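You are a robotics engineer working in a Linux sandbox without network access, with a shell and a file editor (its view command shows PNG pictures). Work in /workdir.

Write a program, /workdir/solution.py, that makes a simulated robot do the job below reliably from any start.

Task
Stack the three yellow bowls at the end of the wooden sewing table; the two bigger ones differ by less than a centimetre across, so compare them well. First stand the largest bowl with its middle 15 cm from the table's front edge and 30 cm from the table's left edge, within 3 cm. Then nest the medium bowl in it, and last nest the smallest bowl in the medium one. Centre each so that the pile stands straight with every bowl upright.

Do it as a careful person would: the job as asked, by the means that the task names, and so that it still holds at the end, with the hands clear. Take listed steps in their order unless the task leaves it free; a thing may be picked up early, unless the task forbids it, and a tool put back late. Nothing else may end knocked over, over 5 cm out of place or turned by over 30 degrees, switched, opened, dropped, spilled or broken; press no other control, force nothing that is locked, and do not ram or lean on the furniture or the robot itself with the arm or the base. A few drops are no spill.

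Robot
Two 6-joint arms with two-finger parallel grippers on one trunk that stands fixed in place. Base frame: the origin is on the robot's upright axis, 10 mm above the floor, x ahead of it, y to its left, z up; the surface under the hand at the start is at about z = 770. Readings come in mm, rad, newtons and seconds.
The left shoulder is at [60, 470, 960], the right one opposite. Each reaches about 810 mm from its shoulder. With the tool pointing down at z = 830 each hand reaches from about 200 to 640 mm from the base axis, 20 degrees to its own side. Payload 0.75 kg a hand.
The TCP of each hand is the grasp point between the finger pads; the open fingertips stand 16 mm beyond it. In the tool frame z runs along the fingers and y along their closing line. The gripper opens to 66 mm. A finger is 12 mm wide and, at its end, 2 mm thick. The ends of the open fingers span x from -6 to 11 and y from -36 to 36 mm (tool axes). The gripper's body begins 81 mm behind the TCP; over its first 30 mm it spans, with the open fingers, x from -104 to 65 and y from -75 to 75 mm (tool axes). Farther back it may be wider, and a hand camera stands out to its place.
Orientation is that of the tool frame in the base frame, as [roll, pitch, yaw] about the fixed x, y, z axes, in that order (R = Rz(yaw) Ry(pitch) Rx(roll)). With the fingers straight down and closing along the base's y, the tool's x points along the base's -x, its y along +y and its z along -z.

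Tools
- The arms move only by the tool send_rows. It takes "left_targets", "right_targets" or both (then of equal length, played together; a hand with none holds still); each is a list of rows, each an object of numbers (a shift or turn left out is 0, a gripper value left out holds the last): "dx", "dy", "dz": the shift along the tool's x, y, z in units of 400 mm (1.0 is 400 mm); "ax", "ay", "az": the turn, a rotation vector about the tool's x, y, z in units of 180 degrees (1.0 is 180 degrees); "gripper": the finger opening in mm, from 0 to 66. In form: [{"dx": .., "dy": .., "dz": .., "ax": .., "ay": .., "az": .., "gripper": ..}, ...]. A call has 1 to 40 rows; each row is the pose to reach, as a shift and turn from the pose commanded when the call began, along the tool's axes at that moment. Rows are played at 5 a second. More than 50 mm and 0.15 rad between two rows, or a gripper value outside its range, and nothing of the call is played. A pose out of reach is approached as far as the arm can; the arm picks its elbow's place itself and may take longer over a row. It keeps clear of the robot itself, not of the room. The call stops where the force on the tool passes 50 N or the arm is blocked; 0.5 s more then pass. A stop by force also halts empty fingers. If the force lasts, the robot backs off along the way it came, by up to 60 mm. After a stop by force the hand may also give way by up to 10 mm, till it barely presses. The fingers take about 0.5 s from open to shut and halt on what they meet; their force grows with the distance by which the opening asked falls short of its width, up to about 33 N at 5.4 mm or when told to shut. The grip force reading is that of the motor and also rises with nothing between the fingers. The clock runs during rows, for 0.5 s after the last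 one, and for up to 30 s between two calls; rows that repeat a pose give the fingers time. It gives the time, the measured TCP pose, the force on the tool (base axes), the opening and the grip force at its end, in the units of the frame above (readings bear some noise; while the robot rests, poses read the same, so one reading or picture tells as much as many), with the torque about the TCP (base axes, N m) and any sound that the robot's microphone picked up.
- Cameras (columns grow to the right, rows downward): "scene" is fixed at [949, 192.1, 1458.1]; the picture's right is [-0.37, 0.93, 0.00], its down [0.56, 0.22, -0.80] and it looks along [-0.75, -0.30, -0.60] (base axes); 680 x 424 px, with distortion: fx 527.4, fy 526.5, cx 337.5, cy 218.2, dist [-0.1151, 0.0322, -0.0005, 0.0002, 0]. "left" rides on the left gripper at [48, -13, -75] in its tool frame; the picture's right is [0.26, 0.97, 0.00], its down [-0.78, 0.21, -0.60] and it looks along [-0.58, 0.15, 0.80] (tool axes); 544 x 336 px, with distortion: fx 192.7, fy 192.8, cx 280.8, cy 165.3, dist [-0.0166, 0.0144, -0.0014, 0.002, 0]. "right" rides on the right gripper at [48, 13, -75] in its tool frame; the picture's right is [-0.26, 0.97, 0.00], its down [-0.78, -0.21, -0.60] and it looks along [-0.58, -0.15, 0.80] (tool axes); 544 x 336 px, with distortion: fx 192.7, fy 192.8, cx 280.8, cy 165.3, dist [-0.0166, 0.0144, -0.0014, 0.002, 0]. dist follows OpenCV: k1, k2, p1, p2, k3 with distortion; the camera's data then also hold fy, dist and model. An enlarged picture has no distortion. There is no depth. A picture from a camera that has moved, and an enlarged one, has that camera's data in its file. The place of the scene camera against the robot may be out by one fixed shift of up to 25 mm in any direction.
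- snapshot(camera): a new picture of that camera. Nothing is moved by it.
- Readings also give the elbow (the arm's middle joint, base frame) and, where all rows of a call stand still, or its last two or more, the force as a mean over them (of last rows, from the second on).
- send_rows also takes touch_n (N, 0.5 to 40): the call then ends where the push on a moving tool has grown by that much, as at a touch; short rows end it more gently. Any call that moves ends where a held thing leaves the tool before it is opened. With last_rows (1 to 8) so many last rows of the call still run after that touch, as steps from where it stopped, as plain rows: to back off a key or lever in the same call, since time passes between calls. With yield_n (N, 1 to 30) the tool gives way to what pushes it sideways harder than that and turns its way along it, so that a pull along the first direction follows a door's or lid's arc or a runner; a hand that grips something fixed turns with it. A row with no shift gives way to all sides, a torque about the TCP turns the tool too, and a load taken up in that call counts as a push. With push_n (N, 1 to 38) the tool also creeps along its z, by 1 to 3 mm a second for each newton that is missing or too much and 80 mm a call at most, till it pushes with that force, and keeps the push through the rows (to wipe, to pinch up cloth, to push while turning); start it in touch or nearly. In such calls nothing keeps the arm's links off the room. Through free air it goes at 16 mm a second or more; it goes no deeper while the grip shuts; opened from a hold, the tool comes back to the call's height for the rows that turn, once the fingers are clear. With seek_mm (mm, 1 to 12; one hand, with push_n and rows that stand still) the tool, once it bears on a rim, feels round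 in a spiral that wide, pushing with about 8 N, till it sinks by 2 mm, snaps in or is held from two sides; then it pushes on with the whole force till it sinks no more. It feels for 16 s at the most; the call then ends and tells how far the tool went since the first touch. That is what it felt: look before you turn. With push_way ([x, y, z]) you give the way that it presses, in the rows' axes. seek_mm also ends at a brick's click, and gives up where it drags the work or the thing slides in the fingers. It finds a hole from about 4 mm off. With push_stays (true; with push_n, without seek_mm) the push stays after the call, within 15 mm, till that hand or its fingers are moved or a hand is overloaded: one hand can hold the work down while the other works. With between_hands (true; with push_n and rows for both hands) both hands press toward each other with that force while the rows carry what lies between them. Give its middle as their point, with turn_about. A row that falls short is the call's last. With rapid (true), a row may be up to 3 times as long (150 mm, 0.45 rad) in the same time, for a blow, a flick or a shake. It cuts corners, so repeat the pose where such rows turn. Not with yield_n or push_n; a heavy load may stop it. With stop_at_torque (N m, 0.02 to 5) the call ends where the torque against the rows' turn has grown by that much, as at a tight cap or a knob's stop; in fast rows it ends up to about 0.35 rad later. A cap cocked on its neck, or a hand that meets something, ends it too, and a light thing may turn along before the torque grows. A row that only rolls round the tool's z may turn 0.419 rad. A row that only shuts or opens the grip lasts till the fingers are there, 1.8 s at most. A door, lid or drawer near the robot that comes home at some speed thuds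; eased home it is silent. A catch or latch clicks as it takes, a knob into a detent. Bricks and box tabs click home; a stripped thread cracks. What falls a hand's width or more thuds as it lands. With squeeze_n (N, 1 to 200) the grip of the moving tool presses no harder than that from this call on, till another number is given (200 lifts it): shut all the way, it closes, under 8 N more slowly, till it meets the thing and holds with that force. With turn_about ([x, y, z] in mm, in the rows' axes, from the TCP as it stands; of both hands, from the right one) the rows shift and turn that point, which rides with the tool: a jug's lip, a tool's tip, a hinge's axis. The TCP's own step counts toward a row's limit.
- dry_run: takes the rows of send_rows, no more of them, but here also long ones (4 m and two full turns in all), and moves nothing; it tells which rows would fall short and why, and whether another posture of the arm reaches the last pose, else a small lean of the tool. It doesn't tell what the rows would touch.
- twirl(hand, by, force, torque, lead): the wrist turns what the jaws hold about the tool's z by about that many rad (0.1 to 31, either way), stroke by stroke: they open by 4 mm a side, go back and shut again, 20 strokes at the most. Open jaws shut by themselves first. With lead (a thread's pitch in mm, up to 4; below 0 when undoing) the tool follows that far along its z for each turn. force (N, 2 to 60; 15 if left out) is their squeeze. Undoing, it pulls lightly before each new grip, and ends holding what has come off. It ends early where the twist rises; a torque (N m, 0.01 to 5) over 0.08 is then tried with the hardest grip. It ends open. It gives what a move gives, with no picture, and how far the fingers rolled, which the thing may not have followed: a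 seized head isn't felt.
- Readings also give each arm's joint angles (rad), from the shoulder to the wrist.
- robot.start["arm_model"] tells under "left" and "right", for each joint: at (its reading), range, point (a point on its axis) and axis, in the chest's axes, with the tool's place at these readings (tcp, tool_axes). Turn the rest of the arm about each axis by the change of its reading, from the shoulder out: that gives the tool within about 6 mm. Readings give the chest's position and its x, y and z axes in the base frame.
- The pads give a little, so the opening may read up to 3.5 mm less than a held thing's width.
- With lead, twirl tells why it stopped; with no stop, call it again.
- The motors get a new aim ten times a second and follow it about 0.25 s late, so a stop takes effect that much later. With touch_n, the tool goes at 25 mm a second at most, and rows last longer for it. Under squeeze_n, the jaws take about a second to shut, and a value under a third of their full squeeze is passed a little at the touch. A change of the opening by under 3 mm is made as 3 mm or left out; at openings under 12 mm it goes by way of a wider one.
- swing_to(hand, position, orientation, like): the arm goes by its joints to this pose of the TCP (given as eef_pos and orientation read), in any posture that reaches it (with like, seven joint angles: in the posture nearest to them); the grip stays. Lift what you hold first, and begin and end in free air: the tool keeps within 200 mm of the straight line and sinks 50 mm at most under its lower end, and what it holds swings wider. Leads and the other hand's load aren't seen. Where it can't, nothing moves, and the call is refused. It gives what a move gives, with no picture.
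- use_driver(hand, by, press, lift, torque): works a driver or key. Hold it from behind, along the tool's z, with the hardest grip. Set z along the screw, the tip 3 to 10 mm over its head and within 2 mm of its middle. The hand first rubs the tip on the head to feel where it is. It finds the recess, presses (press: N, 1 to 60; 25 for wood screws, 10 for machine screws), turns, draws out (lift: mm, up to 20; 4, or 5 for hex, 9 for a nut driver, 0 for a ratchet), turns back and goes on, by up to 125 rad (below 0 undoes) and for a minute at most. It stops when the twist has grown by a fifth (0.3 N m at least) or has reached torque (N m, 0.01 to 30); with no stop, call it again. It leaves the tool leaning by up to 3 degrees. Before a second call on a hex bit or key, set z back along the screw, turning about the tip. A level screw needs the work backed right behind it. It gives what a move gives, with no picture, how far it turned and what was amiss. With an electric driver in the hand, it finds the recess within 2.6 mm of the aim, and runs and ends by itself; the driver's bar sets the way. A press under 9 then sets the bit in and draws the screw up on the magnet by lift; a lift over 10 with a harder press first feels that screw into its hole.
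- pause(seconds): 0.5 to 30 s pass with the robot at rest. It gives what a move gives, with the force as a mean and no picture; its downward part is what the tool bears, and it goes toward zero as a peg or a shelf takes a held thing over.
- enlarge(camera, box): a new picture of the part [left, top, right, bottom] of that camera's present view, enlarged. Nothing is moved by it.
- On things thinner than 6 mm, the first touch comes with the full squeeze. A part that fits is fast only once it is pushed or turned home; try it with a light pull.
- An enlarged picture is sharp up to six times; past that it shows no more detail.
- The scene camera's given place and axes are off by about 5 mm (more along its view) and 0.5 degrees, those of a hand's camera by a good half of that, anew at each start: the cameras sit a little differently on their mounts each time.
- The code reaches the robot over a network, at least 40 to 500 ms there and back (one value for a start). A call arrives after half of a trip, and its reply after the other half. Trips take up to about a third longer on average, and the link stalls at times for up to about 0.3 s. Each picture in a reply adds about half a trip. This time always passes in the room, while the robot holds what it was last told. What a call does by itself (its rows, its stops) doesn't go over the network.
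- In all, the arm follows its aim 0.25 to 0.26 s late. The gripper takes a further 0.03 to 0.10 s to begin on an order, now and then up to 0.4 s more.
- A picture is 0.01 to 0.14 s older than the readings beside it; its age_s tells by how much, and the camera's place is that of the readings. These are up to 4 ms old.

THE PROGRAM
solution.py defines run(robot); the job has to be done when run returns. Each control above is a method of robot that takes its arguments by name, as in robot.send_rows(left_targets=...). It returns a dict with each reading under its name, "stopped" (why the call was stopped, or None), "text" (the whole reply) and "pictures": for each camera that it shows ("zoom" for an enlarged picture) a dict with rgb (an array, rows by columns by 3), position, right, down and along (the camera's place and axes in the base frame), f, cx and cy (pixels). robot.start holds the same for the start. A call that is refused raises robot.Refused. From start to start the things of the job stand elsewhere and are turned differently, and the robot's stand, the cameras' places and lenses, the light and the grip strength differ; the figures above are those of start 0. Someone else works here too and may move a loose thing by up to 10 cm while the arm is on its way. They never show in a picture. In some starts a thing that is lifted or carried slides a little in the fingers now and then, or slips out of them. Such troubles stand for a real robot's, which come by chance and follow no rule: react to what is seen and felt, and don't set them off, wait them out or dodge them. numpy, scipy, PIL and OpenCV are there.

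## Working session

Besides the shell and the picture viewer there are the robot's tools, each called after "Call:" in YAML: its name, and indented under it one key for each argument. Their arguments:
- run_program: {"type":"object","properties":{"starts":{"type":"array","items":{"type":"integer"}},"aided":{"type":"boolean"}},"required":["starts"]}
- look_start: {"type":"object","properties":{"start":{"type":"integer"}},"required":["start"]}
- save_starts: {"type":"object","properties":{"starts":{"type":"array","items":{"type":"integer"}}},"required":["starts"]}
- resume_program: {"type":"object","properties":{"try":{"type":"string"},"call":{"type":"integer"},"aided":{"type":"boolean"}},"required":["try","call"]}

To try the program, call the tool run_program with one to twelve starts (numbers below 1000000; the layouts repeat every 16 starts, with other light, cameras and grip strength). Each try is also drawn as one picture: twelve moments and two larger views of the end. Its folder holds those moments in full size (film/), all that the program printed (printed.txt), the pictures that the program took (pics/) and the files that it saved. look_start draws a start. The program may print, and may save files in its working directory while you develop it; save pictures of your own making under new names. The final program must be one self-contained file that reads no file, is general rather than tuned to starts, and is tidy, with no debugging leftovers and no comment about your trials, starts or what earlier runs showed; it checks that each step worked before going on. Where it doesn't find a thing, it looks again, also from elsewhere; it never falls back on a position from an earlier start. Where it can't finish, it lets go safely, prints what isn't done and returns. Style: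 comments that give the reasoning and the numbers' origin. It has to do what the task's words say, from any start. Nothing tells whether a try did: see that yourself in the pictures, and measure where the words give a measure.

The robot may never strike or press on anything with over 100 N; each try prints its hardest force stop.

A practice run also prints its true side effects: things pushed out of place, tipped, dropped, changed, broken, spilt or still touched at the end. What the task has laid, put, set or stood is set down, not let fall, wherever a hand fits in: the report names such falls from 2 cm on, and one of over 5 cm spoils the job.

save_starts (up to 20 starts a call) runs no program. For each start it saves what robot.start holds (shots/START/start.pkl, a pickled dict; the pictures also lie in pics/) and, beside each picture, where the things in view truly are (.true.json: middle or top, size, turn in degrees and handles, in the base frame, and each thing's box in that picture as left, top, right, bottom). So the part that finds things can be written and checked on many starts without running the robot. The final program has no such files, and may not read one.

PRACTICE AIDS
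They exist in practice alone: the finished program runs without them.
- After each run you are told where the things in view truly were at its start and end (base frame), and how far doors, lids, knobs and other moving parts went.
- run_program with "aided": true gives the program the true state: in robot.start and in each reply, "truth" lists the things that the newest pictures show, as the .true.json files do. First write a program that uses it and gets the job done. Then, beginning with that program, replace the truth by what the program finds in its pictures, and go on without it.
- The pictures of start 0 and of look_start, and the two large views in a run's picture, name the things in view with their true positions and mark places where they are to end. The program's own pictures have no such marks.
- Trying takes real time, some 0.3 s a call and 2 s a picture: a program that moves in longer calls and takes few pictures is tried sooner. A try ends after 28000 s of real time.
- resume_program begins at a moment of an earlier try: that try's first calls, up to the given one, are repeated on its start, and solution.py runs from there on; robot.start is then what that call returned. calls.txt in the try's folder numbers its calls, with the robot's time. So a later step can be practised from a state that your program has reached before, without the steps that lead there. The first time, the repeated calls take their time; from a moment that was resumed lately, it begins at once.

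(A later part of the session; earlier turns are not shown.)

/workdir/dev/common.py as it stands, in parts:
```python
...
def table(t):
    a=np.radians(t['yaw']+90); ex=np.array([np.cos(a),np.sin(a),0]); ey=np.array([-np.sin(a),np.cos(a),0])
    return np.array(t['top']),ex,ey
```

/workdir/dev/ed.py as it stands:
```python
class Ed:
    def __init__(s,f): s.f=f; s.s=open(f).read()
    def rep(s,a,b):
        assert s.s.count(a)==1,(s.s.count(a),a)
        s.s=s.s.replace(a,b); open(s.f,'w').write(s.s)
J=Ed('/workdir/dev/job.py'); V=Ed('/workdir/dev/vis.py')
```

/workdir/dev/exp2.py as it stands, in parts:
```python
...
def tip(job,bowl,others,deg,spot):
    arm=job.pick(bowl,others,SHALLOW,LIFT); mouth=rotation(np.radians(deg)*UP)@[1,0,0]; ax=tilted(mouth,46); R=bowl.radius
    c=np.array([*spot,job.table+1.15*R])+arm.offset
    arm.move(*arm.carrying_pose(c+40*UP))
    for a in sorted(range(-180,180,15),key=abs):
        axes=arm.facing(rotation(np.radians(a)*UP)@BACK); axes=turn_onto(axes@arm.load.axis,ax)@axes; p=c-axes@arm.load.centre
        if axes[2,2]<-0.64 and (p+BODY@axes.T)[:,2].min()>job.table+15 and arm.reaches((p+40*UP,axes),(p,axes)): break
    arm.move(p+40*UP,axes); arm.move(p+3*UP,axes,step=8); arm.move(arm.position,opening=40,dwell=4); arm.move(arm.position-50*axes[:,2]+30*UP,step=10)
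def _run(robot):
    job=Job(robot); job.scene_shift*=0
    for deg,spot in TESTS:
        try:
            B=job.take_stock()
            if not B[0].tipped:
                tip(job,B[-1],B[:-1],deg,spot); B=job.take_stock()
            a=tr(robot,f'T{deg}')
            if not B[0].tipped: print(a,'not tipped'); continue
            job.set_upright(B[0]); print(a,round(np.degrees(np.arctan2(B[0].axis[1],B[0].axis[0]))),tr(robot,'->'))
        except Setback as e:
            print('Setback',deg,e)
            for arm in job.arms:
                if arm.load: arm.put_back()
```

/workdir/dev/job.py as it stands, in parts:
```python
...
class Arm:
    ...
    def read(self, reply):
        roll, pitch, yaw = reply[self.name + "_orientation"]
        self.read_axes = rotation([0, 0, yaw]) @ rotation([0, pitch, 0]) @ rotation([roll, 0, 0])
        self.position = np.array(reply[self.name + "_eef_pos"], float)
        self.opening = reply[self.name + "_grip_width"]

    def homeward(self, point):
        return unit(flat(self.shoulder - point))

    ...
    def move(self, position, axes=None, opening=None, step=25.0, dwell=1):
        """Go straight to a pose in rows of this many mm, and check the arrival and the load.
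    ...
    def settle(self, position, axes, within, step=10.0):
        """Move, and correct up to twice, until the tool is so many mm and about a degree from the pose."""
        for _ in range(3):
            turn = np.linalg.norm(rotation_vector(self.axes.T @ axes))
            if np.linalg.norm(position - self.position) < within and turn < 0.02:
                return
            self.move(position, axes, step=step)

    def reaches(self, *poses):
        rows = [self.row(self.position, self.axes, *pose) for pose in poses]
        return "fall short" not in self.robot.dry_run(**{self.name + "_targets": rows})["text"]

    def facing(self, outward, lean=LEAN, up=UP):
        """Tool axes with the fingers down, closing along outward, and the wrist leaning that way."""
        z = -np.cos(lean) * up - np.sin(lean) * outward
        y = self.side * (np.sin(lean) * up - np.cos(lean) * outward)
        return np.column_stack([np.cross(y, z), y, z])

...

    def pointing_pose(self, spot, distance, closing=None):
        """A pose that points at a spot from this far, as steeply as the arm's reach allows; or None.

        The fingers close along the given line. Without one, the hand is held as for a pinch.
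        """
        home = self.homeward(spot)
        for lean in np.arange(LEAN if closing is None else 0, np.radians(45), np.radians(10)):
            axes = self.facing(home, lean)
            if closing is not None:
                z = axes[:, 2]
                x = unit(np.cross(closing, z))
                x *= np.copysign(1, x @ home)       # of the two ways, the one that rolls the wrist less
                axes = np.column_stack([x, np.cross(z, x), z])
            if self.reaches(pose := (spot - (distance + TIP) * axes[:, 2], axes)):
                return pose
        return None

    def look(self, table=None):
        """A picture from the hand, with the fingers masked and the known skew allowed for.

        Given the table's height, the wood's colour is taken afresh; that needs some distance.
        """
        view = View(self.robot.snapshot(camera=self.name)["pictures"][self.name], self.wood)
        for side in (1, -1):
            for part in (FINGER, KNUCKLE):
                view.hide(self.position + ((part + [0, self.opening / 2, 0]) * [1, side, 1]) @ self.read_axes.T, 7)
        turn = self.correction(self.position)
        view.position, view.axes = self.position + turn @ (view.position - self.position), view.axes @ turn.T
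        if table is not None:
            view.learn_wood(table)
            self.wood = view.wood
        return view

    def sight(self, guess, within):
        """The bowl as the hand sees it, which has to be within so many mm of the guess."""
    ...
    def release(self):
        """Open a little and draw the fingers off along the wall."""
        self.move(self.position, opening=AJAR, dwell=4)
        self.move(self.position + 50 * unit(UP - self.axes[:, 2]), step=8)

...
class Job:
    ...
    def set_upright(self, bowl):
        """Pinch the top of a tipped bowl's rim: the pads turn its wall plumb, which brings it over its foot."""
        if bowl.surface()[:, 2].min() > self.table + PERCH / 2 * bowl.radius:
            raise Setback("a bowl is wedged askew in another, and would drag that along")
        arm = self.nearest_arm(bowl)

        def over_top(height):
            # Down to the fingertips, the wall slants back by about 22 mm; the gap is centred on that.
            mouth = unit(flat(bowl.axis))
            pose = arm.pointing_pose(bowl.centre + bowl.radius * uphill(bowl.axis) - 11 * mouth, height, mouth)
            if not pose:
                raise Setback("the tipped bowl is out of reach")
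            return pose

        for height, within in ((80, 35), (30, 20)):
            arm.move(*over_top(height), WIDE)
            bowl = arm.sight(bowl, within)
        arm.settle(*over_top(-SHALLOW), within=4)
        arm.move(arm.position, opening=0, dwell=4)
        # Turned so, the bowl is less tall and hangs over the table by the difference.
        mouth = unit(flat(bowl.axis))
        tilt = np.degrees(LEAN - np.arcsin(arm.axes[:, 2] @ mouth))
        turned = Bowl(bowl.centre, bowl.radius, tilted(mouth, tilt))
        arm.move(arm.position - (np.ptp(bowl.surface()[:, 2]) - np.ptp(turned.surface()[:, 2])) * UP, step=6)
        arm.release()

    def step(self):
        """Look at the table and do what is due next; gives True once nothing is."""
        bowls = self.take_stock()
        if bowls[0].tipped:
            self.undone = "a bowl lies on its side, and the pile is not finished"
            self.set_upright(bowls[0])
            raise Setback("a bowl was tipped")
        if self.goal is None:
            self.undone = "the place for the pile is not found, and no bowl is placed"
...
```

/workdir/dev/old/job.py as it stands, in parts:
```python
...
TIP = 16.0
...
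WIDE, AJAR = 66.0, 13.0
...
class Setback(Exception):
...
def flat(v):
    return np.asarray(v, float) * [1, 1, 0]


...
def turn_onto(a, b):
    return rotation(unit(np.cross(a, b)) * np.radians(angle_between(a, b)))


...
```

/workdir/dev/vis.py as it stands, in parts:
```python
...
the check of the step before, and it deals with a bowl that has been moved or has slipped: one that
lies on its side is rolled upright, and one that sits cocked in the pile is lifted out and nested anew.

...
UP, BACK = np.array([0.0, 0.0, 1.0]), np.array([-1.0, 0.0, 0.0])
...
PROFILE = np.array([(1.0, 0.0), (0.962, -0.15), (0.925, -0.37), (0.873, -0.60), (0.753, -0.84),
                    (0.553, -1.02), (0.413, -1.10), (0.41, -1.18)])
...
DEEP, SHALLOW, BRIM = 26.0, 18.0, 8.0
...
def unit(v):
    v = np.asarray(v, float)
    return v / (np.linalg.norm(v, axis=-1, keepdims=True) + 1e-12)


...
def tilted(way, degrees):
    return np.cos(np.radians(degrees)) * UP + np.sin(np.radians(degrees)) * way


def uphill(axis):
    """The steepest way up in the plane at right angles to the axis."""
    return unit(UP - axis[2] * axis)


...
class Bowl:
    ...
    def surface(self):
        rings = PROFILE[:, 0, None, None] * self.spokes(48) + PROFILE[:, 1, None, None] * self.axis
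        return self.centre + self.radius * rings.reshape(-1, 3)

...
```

```bash
cd /workdir/dev; grep -E 'set_upright|^T' ../runs/054_start602/log.txt | grep -vE 'w6[0-9]' | tr -s ' ' | cut -c1-100 | head -20; python3 - <<'P'
from ed import *
J.rep('''        # Turned so, the bowl is less tall and hangs over the table by the difference.
''','''        # Turned so, the bowl is less tall and has swung half a radius ahead: take it down to where it lay.
''')
J.rep('''        arm.move(arm.position - (np.ptp(bowl.surface()[:, 2]) - np.ptp(turned.surface()[:, 2])) * UP, step=6)
''','''        drop = np.ptp(bowl.surface()[:, 2]) - np.ptp(turned.surface()[:, 2])
        arm.move(arm.position - drop * UP - bowl.radius / 2 * mouth, step=6)
''')
P
sed -i -e 's/for deg,spot in TESTS:/for deg,spot,k in TESTS:\n        nm=["large bowl","medium bowl","small bowl"][k]/' -e 's/tip(job,B\[-1\],B\[:-1\],deg,spot)/b=B[min(k,len(B)-1)]; tip(job,b,[o for o in B if o is not b],deg,spot)/' -e "s/tr(robot,f'T{deg}')/tr(robot,f'T{deg}',nm)/" -e "s/tr(robot,'->')/tr(robot,'->',nm)/" exp2.py
grep -n -B1 -A1 SURVEY ../runs/051_start21/log.txt | cut -c1-80; grep -m1 'pick<stand' ../runs/051_start21/log.txt | cut -c1-40
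(cat exp2.py; echo "TESTS=[(-90,(420,150),1),(170,(430,150),1),(20,(400,150),1),(120,(420,150),1),(130,(480,-80),0),(-40,(450,-80),0)]") > /tmp/e.py; python3 mkrun.py 51:21 /tmp/e.py
```

```text
 25 t171 r set_upright<_run n5 at [ 350 -225 876] err [-0.8 -0.3 -4.1] w3.2 F[0 0 1] 
 26 t173 r set_upright<_run n6 at [ 351 -223 857] err [0.9 1.6 5.3] w3.2 F[5 3 9] 
T90 [342, -206, 821] 55 90 -> [343, -174, 813] 0
 79 t251 r set_upright<_run n5 at [ 365 -278 878] err [-1.2 -0.8 -3.8] w4.7 F[4 2 3] 
 80 t253 r set_upright<_run n5 at [ 368 -275 861] err [2.9 2.8 6.4] w4.7 F[ 4 3 10] 
T0 [380, -281, 822] 54 -6 -> [421, -282, 813] 0
133 t333 r set_upright<_run n5 at [ 465 -269 874] err [-1.7 0. -4.9] w3.2 F[4 3 3] 
134 t334 r set_upright<_run n6 at [ 468 -268 857] err [2.2 1.1 7.6] w3.2 F[5 2 9] 
T180 [446, -272, 822] 54 174 -> [417, -270, 813] 0
187 t412 r set_upright<_run n5 at [ 430 -243 879] err [-0.6 -0.1 -3.5] w0.0 F[2 3 3] 
188 t414 r set_upright<_run n5 at [ 432 -242 859] err [1.7 1.2 3.3] w0.0 F[4 2 5] 
T-90 [425, -261, 822] 54 -97 -> [420, -341, 813] 0
241 t493 r set_upright<_run n5 at [ 396 -278 876] err [-0.9 -1.3 -3.4] w3.2 F[5 3 3] 
242 t494 r set_upright<_run n5 at [ 399 -277 860] err [2.5 1.7 7.5] w3.2 F[4 2 9] 
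T45 [402, -263, 822] 56 51 -> [423, -233, 813] 0
42-      corner goal [403.4  38.7 791.1] 164
43:SURVEY goal [400.5  37.1 791.1] radii [75.6 72.1 57.2] shift [ 3.8 15.5 -4.4]
44-    23 fit close_up [375.4 231.9 876.5] R72.4 tilt [0. 0.] d [ 1.7  0.6 -7. ]
 27 t40 r pick<stand n12 at [ 434 -241  
```

Call:
resume_program:
  try: "051_start21"
  call: 2
  aided: true

```text
start 21: the program ran to its end; ended at 391 s after 226 calls; force stops 0; side effects: bowl tipped; picture: runs/055_start21/film.png
truly, at the start (base frame, mm): large bowl middle [487.0, -152.0, 834.0], turned 91.0 degrees; sewing table top top [534.0, -1061.0, 788.0], turned -89.0 degrees; medium bowl middle [377.0, 230.0, 832.0], turned 109.0 degrees; small bowl middle [322.0, -202.0, 822.0], turned -104.0 degrees; hem piece middle [590.0, 43.0, 789.0], its own corners [[675.0, -30.0, 789.0], [676.0, 108.0, 789.0], [509.0, 112.0, 789.0], [508.0, -25.0, 790.0]], 100% lying open; marking chalk middle [579.0, -161.0, 792.0], turned -129.0 degrees
truly, at the end (base frame, mm): large bowl middle [439.0, -56.0, 834.0], turned 61.0 degrees; medium bowl middle [377.0, 139.0, 842.0], turned -54.0 degrees; small bowl middle [322.0, -202.0, 822.0], turned -104.0 degrees; hem piece middle [590.0, 43.0, 789.0], its own corners [[675.0, -30.0, 789.0], [676.0, 108.0, 790.0], [509.0, 112.0, 789.0], [508.0, -25.0, 791.0]], 100% lying open; marking chalk middle [579.0, -161.0, 792.0], turned -129.0 degrees; coat button middle [599.0, -219.0, 790.0], turned -65.0 degrees; pattern weight middle [599.0, -260.0, 807.0], turned 91.0 degrees; hand crank machine bobbin drawer middle [713.0, 83.0, 814.0], slid to 0.0 (shut 0.0, open 55.0); pattern weight middle [621.0, -319.0, 807.0], turned 91.0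 degrees; hand crank machine middle [815.0, -43.0, 927.0], turned -89.0 degrees
truly, parts that move: hand crank machine bobbin drawer slides from 0 (shut) to 55 (open) mm: 0 at the start, 0 to 0 on the way, 0 at the end; zippers drawer slides from 0 (shut) to 328 (open) mm: 30.1 at the start, 30.1 to 30.1 on the way, 30.1 at the end; hand crank machine needle bar slides from 0 (shut) to 24 (open) mm: 0 at the start, 0 to 0 on the way, 0 at the end; hand crank machine presser foot slides from 0 (shut) to 13 (open) mm: 0 at the start, 0 to 0 on the way, 0 at the end; hand crank machine foot lever turns from 0 (shut) to 50 (open) degrees: 0 at the start, 0 to 0 on the way, 0 at the end; hand crank machine crank turns from 0 (shut) to 360 (open) degrees: 0 at the start, 0 to 0 on the way, 0 at the end; hand crank machine feed dog slides from -3 (shut) to 3 (open) mm: 0 at the start, 0 to 0 on the way, 0 at the end
T-90 [373, 207, 842] 54 -139 -> [368, 189, 832] 0
T170 [466, 104, 842] 54 -144 -> [462, 88, 832] 0
T20 [368, 164, 842] 54 not tipped
Setback 120 the bowl is not where it was seen last
Setback 130 the bowl is not where it was seen last
T-40 [432, -45, 845] 53 -35 -> [439, -56, 834] 0
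```

```bash
cd /workdir/dev; python3 - <<'P'
from ed import *
J.rep("slants back by about 22 mm","slants back by about 28 mm")
J.rep("- 11 * mouth, height","- 14 * mouth, height")
J.rep("over_top(-SHALLOW)","over_top(-DEEP)")
P
tail -2 ../runs/055_start21/calls.txt; python3 mkrun.py 51:21
```

```text
227 390.8 s send_rows
228 391.1 s snapshot
```

Call:
resume_program:
  try: "055_start21"
  call: 226
  aided: true

```text
start 21: the program ran to its end; ended at 665 s after 158 calls; force stops 0; side effects: none; picture: runs/056_start21/film.png
truly, at the start (base frame, mm): large bowl middle [487.0, -152.0, 834.0], turned 91.0 degrees; sewing table top top [534.0, -1061.0, 788.0], turned -89.0 degrees; medium bowl middle [377.0, 230.0, 832.0], turned 109.0 degrees; small bowl middle [322.0, -202.0, 822.0], turned -104.0 degrees; hem piece middle [590.0, 43.0, 789.0], its own corners [[675.0, -30.0, 789.0], [676.0, 108.0, 789.0], [509.0, 112.0, 789.0], [508.0, -25.0, 790.0]], 100% lying open; marking chalk middle [579.0, -161.0, 792.0], turned -129.0 degrees
truly, at the end (base frame, mm): large bowl middle [406.0, 36.0, 834.0], turned 97.0 degrees; medium bowl middle [406.0, 36.0, 841.0], turned -83.0 degrees; small bowl middle [409.0, 39.0, 837.0], turned -138.0 degrees; pattern weight middle [602.0, -380.0, 807.0], turned 91.0 degrees; pattern weight middle [621.0, -319.0, 807.0], turned 91.0 degrees; tracing sheet middle [625.0, -539.0, 789.0], its own corners [[716.0, -608.0, 788.0], [713.0, -468.0, 788.0], [533.0, -471.0, 788.0], [536.0, -611.0, 789.0]], 100% lying open; pattern weight middle [599.0, -260.0, 807.0], turned 91.0 degrees; coat button middle [599.0, -219.0, 790.0], turned -65.0 degrees
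truly, parts that move: hand crank machine bobbin drawer slides from 0 (shut) to 55 (open) mm: 0 at the start, 0 to 0 on the way, 0 at the end; zippers drawer slides from 0 (shut) to 328 (open) mm: 30.1 at the start, 30.1 to 30.1 on the way, 30.1 at the end; hand crank machine needle bar slides from 0 (shut) to 24 (open) mm: 0 at the start, 0 to 0 on the way, 0 at the end; hand crank machine foot lever turns from 0 (shut) to 50 (open) degrees: 0 at the start, 0 to 0 on the way, 0 at the end; hand crank machine presser foot slides from 0 (shut) to 13 (open) mm: 0 at the start, 0 to 0 on the way, 0 at the end; hand crank machine crank turns from 0 (shut) to 360 (open) degrees: 0 at the start, 0 to 0 on the way, 0 at the end
Setback: the bowl is not where it was seen last.
Setback: a bowl was tipped.
Done: the three bowls stand nested at their place.
```

```bash
cd /workdir/dev; grep -B3 '^Setback' ../runs/055_start21/log.txt | tr -s ' ' | cut -c1-120; (cat exp2.py | sed 's/^def _run(robot):/_job=_run\ndef _run(robot):/'; echo "    _job(robot)"; echo "TESTS=[(90,0,2),(-90,(430,-280),2),(135,(520,-150),2),(-135,(530,-140),2),(-45,(400,-190),2),(180,(360,-300),2),(10,(520,-140),2)]") > /tmp/e.py; python3 mkrun.py 38:10 /tmp/e.py
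```

```text
150 t256 l pick<tip n5 at [336 218 873] err [ 1.2 -0.8 -1.7] w43.9 F[ 0 -1 6] 
 TRUE m [377 138 842] tilt 56 foot 798 R 71.25
 151 fit sight [393.8 166.3 873.5] R72.4 tilt [-1. 0.3] d [ 4.6 -7.9 -3.1] m0.46 s0.76 m err [ 17.5 28. -10.4]
Setback 120 the bowl is not where it was seen last
--
165 t284 r pick<tip n8 at [ 444 -218 913] err [ 1.6 -0.6 2.2] w43.9 F[-12 -7 1] 
 TRUE l [ 473 -240 834] tilt 0 foot 788 R 75.25
 166 fit sight [ 496.9 -150.3 865.2] R76.0 tilt [-1.9 2.8] d [12.4 -5.3 -8.9] m0.38 s0.68 l err [ 25.4 87.5 -12.8]
Setback 130 the bowl is not where it was seen last
```

Call:
resume_program:
  try: "052_start602"
  call: 102
  aided: true

```text
start 602: the program ran to its end; ended at 587 s after 315 calls; force stops 1, the hardest at 50 N; side effects: bowl is still touched; picture: runs/057_start602/film.png
truly, at the start (base frame, mm): large bowl middle [508.0, -205.0, 825.0], turned 89.0 degrees; sewing table top top [528.0, -1115.0, 780.0], turned -91.0 degrees; medium bowl middle [411.0, 189.0, 823.0], turned -120.0 degrees; small bowl middle [346.0, -181.0, 813.0], turned 70.0 degrees; marking chalk middle [599.0, -217.0, 784.0], turned 49.0 degrees; coat button middle [617.0, -275.0, 783.0], turned 113.0 degrees; pattern weight middle [617.0, -316.0, 799.0], turned 89.0 degrees; hem piece middle [616.0, -14.0, 781.0], its own corners [[699.0, -88.0, 781.0], [704.0, 49.0, 781.0], [537.0, 58.0, 781.0], [532.0, -79.0, 782.0]], 100% lying open
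truly, at the end (base frame, mm): large bowl middle [445.0, 21.0, 825.0], turned 113.0 degrees; sewing table top top [528.0, -1115.0, 780.0], turned -91.0 degrees; medium bowl middle [445.0, 21.0, 831.0], turned -118.0 degrees; small bowl middle [475.0, -106.0, 824.0], turned 159.0 degrees; marking chalk middle [599.0, -217.0, 784.0], turned 49.0 degrees; coat button middle [617.0, -275.0, 783.0], turned 113.0 degrees; hem piece middle [616.0, -14.0, 781.0], its own corners [[699.0, -88.0, 781.0], [704.0, 49.0, 781.0], [537.0, 58.0, 781.0], [532.0, -79.0, 782.0]], 100% lying open; pattern weight middle [617.0, -316.0, 799.0], turned 89.0 degrees; pattern weight middle [636.0, -376.0, 799.0], turned 89.0 degrees; presser feet drawer middle [504.0, 45.0, 636.0], slid to 0.0 (shut 0.0, open 328.0); pattern weight middle [615.0, -436.0, 799.0], turned 89.0 degrees; hand crank machine bobbin drawer middle [740.0, 23.0, 806.0], slid to 0.0 (shut 0.0, open 55.0); hand crank machine middle [839.0, -106.0, 919.0], turned -91.0 degrees; hand crank machine needle bar middle [825.0, 22.0, 934.0], slid to 0.0 (shut 0.0, open 24.0); hand crank machine presser foot middle [839.0, 22.0, 905.0], slid to 0.0 (shut 0.0, open 13.0); zipper pack middle [395.0, -96.0, 445.0], turned -90.0 degrees
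truly, parts that move: presser feet drawer slides from 0 (shut) to 328 (open) mm: 0 at the start, 0 to 0 on the way, 0 at the end; hand crank machine crank turns from 0 (shut) to 360 (open) degrees: 0 at the start, 0 to 0 on the way, 0 at the end; hand crank machine bobbin drawer slides from 0 (shut) to 55 (open) mm: 0 at the start, 0 to 0 on the way, 0 at the end; light pad key slides from 0 (shut) to 3 (open) mm: -0 at the start, -0 to -0 on the way, -0 at the end; hand crank machine needle bar slides from 0 (shut) to 24 (open) mm: 0 at the start, 0 to 0 on the way, 0 at the end; hand crank machine presser foot slides from 0 (shut) to 13 (open) mm: 0 at the start, 0 to 0 on the way, 0 at the end; zippers drawer slides from 0 (shut) to 328 (open) mm: 53.9 at the start, 53.9 to 53.9 on the way, 53.9 at the end; hand crank machine feed dog slides from -3 (shut) to 3 (open) mm: 0 at the start, 0 to 0 on the way, 0 at the end
T90 [342, -206, 821] 55 90 -> [342, -202, 813] 0
T-90 [428, -264, 822] 53 -98 -> [433, -266, 813] 0
T135 [511, -158, 822] 54 137 -> [512, -150, 813] 0
Setback -135 the right arm fell short (no reason given)
T-45 [346, -187, 822] 54 -81 -> [352, -193, 813] 0
T180 [372, -287, 813] 0 not tipped
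Setback 10 the right arm fell short (no reason given)
Traceback (most recent call last):
During handling of the above exception, another exception occurred:
Traceback (most recent call last):
```

```bash
cd /workdir/dev; f=../runs/057_start602/log.txt; grep -B2 '^Setback' $f | tr -s ' ' | cut -c1-150; echo ...; grep -n -i 'force' $f | cut -c1-200; echo ...; grep -B3 -m1 Traceback $f | cut -c1-160; grep -E '^  File' $f | sed 's/.*line/line/' | tr '\n' ';'; echo; grep -E 'set_upright' $f | grep -vE 'w6[0-9]' | tr -s ' ' | cut -c1-100 | head -8
```

```text
196 t431 r release<release n5 at [564 -96 857] err [ 0.8 -0.3 -0.1] w15.5 F[-2 0 1] 
197 t432 r release<release n8 at [560 -99 872] err [ -0.1 -0.8 -34.4] w15.5 F[-1 -1 -8] REACH 
Setback -135 the right arm fell short (no reason given)
--
296 t581 r tip<_run n10 at [ 469 -160 871] err [ 0.2 -2.4 -5.4] w4.7 F[-16 -13 -4] 
311 t585 r tip<_run n27 at [ 511 -140 853] err [-36.3 -15.5 13.9] w4.7 F[-20 -9 -1] REACH 
Setback 10 the right arm fell short (no reason given)
...
329:313 t587 r put_back<_run n13 at [ 494 -158  823] err [110.9 171.4 -29.5] w5.0 F[-33 -14  -1] stopped in row 3 (right hand): the force on the tool passed its limit at 50 N (the readings are from af
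355:<run_path>.Setback: the right arm fell short (stopped in row 3 (right hand): the force on the tool passed its limit at 50 N (the readings are from after the stop); the commanded pose is now the me
...
Setback 10 the right arm fell short (no reason given)
312 t586 r put_back<_run n2 at [ 511 -140  853] err [0.  0.1 0.2] w4.7 F[-18  -8   0]   
313 t587 r put_back<_run n13 at [ 494 -158  823] err [110.9 171.4 -29.5] w5.0 F[-33 -14  -1] stopped in row 3 (right hand): the force on the tool passed its lim
Traceback (most recent call last):
line 1281, in _run;line 1272, in tip;line 619, in move;line 1209, in run;line 1288, in _run;line 758, in put_back;line 619, in move;
 25 t171 r set_upright<_run n5 at [ 350 -227 869] err [-0.9 0. -2.8] w4.0 F[2 2 3] 
 26 t174 r set_upright<_run n8 at [ 350 -253 847] err [-0.2 2.6 2.3] w5.0 F[7 5 8] 
 79 t255 r set_upright<_run n5 at [ 437 -243 869] err [-0.1 -0.6 -3.7] w3.2 F[4 3 2] 
 80 t258 r set_upright<_run n8 at [ 442 -215 851] err [ 3.3 -0.4 6.4] w4.3 F[-14 -10 6] 
133 t340 r set_upright<_run n5 at [ 531 -166 872] err [-0.6 -0.2 -2.5] w4.7 F[22 14 -1] 
134 t342 r set_upright<_run n8 at [ 551 -182 858] err [-0.2 3.6 10.3] w5.8 F[-25 -14 2] 
193 t428 r set_upright<_run n5 at [ 547 -106 865] err [-0.4 -1.1 -4.8] w4.7 F[-31 -22 0] 
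194 t429 r set_upright<_run n7 at [563 -96 857] err [-9.4 -3. 7.5] w4.7 F[2 2 2] REACH 
```

```bash
cd /workdir/dev; python3 - <<'P'
from ed import *
s=open('job.py').read(); o=open('old/job_v3.py').read()
cut=lambda t,a,b:t[t.index(a):t.index(b)]
J.rep(cut(s,'    def pointing_pose','    def look(self'),cut(o,'    def pointing_pose','    def look(self'))
J.rep(cut(s,'        def over_top','    def step(self)'),'''        def over_top(height):
            """The fingertips so far over the rim, and as plumb as leaves the arm 40 mm of reach to spare."""
            mouth, home = unit(flat(bowl.axis)), arm.homeward(bowl.centre)
            # Down to the fingertips, the wall slants back by about 28 mm; the gap is centred on that.
            spot = bowl.centre + bowl.radius * uphill(bowl.axis) - 14 * mouth
            # Of the two ways round, the one that rolls the wrist less.
            plumb = max(arm.facing(mouth, 0), arm.facing(-mouth, 0), key=lambda axes: axes[:, 0] @ home)
            for lean in (0, 10, 20, 30):
                axes = turn_onto(UP, tilted(home, lean)) @ plumb
                position = spot - (height + TIP) * axes[:, 2]
                if arm.reaches((position - 40 * home, axes), (position, axes)):
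                    return position, axes
            raise Setback("the tipped bowl is out of reach")

        for height, within in ((80, 35), (30, 20)):
            arm.move(*over_top(height), WIDE)
            bowl = arm.sight(bowl, within)
        arm.settle(*over_top(-DEEP), within=4)
        arm.move(arm.position, opening=0, dwell=4)
        # By PROFILE, a bowl with that wall plumb has swung 0.5 radii ahead and hangs 0.3 over the table.
        back = -bowl.radius * (0.5 * unit(flat(bowl.axis)) + 0.3 * UP)
        fingers = arm.axes[:, 2]
        arm.move(arm.position - arm.hand * flat(fingers) + back, turn_onto(fingers, -UP) @ arm.axes, step=6)
        arm.release()

''')
V.rep("lies on its side is rolled upright,","lies on its side is set upright,")
P
sed -i -e 's/arm.reaches((p+40\*UP,axes),(p,axes)): break/arm.reaches((p+40*UP-20*arm.homeward(p),axes),(p,axes)): break\n    else: raise Setback("harness")/' exp2.py
(cat exp2.py | sed 's/^def _run(robot):/_job=_run\ndef _run(robot):/'; echo "    _job(robot)"; echo "TESTS=[(90,0,2),(-135,(540,-140),2),(120,(560,-130),2),(-50,(560,-120),2),(175,(560,-150),2),(70,(520,-160),2)]") > /tmp/e.py; python3 mkrun.py 38:10 /tmp/e.py
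```

```text
(no output)
```

Call:
resume_program:
  try: "052_start602"
  call: 102
  aided: true

```text
start 602: the program ran to its end; ended at 530 s after 298 calls; force stops 0; side effects: none; picture: runs/058_start602/film.png
truly, at the start (base frame, mm): large bowl middle [508.0, -205.0, 825.0], turned 89.0 degrees; sewing table top top [528.0, -1115.0, 780.0], turned -91.0 degrees; medium bowl middle [411.0, 189.0, 823.0], turned -120.0 degrees; small bowl middle [346.0, -181.0, 813.0], turned 70.0 degrees; marking chalk middle [599.0, -217.0, 784.0], turned 49.0 degrees; coat button middle [617.0, -275.0, 783.0], turned 113.0 degrees; pattern weight middle [617.0, -316.0, 799.0], turned 89.0 degrees; hem piece middle [616.0, -14.0, 781.0], its own corners [[699.0, -88.0, 781.0], [704.0, 49.0, 781.0], [537.0, 58.0, 781.0], [532.0, -79.0, 782.0]], 100% lying open
truly, at the end (base frame, mm): large bowl middle [418.0, -31.0, 825.0], turned 137.0 degrees; sewing table top top [528.0, -1115.0, 780.0], turned -91.0 degrees; medium bowl middle [418.0, -31.0, 831.0], turned -94.0 degrees; small bowl middle [421.0, -28.0, 828.0], turned 39.0 degrees; pattern weight middle [615.0, -436.0, 799.0], turned 89.0 degrees; pattern weight middle [617.0, -316.0, 799.0], turned 89.0 degrees; pattern weight middle [636.0, -376.0, 799.0], turned 89.0 degrees; coat button middle [617.0, -275.0, 783.0], turned 113.0 degrees; tracing sheet middle [634.0, -596.0, 781.0], its own corners [[723.0, -667.0, 780.0], [724.0, -527.0, 780.0], [544.0, -525.0, 780.0], [543.0, -665.0, 781.0]], 100% lying open; marking chalk middle [599.0, -217.0, 784.0], turned 49.0 degrees
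truly, parts that move: presser feet drawer slides from 0 (shut) to 328 (open) mm: 0 at the start, 0 to 0 on the way, 0 at the end; hand crank machine bobbin drawer slides from 0 (shut) to 55 (open) mm: 0 at the start, 0 to 0 on the way, 0 at the end; hand crank machine needle bar slides from 0 (shut) to 24 (open) mm: 0 at the start, 0 to 0 on the way, 0 at the end; hand crank machine presser foot slides from 0 (shut) to 13 (open) mm: 0 at the start, 0 to 0 on the way, 0 at the end; zippers drawer slides from 0 (shut) to 328 (open) mm: 53.9 at the start, 53.9 to 53.9 on the way, 53.9 at the end; hand crank machine feed dog slides from -3 (shut) to 3 (open) mm: 0 at the start, 0 to 0 on the way, 0 at the end; hand crank machine crank turns from 0 (shut) to 360 (open) degrees: 0 at the start, 0 to 0 on the way, 0 at the end; hand crank machine foot lever turns from 0 (shut) to 50 (open) degrees: 0 at the start, 0 to 0 on the way, 0 at the end
T90 [342, -206, 821] 55 90 -> [353, -149, 813] 0
T-135 [523, -84, 822] 54 166 -> [453, -166, 813] 0
T120 [554, -136, 822] 54 118 -> [474, -204, 813] 0
T-50 [474, -204, 813] 0 -100 -> [474, -204, 813] 0
Setback 175 the right arm fell short (no reason given)
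Setback 70 harness
Setback: the right arm fell short (no reason given).
Done: the three bowls stand nested at their place.
```

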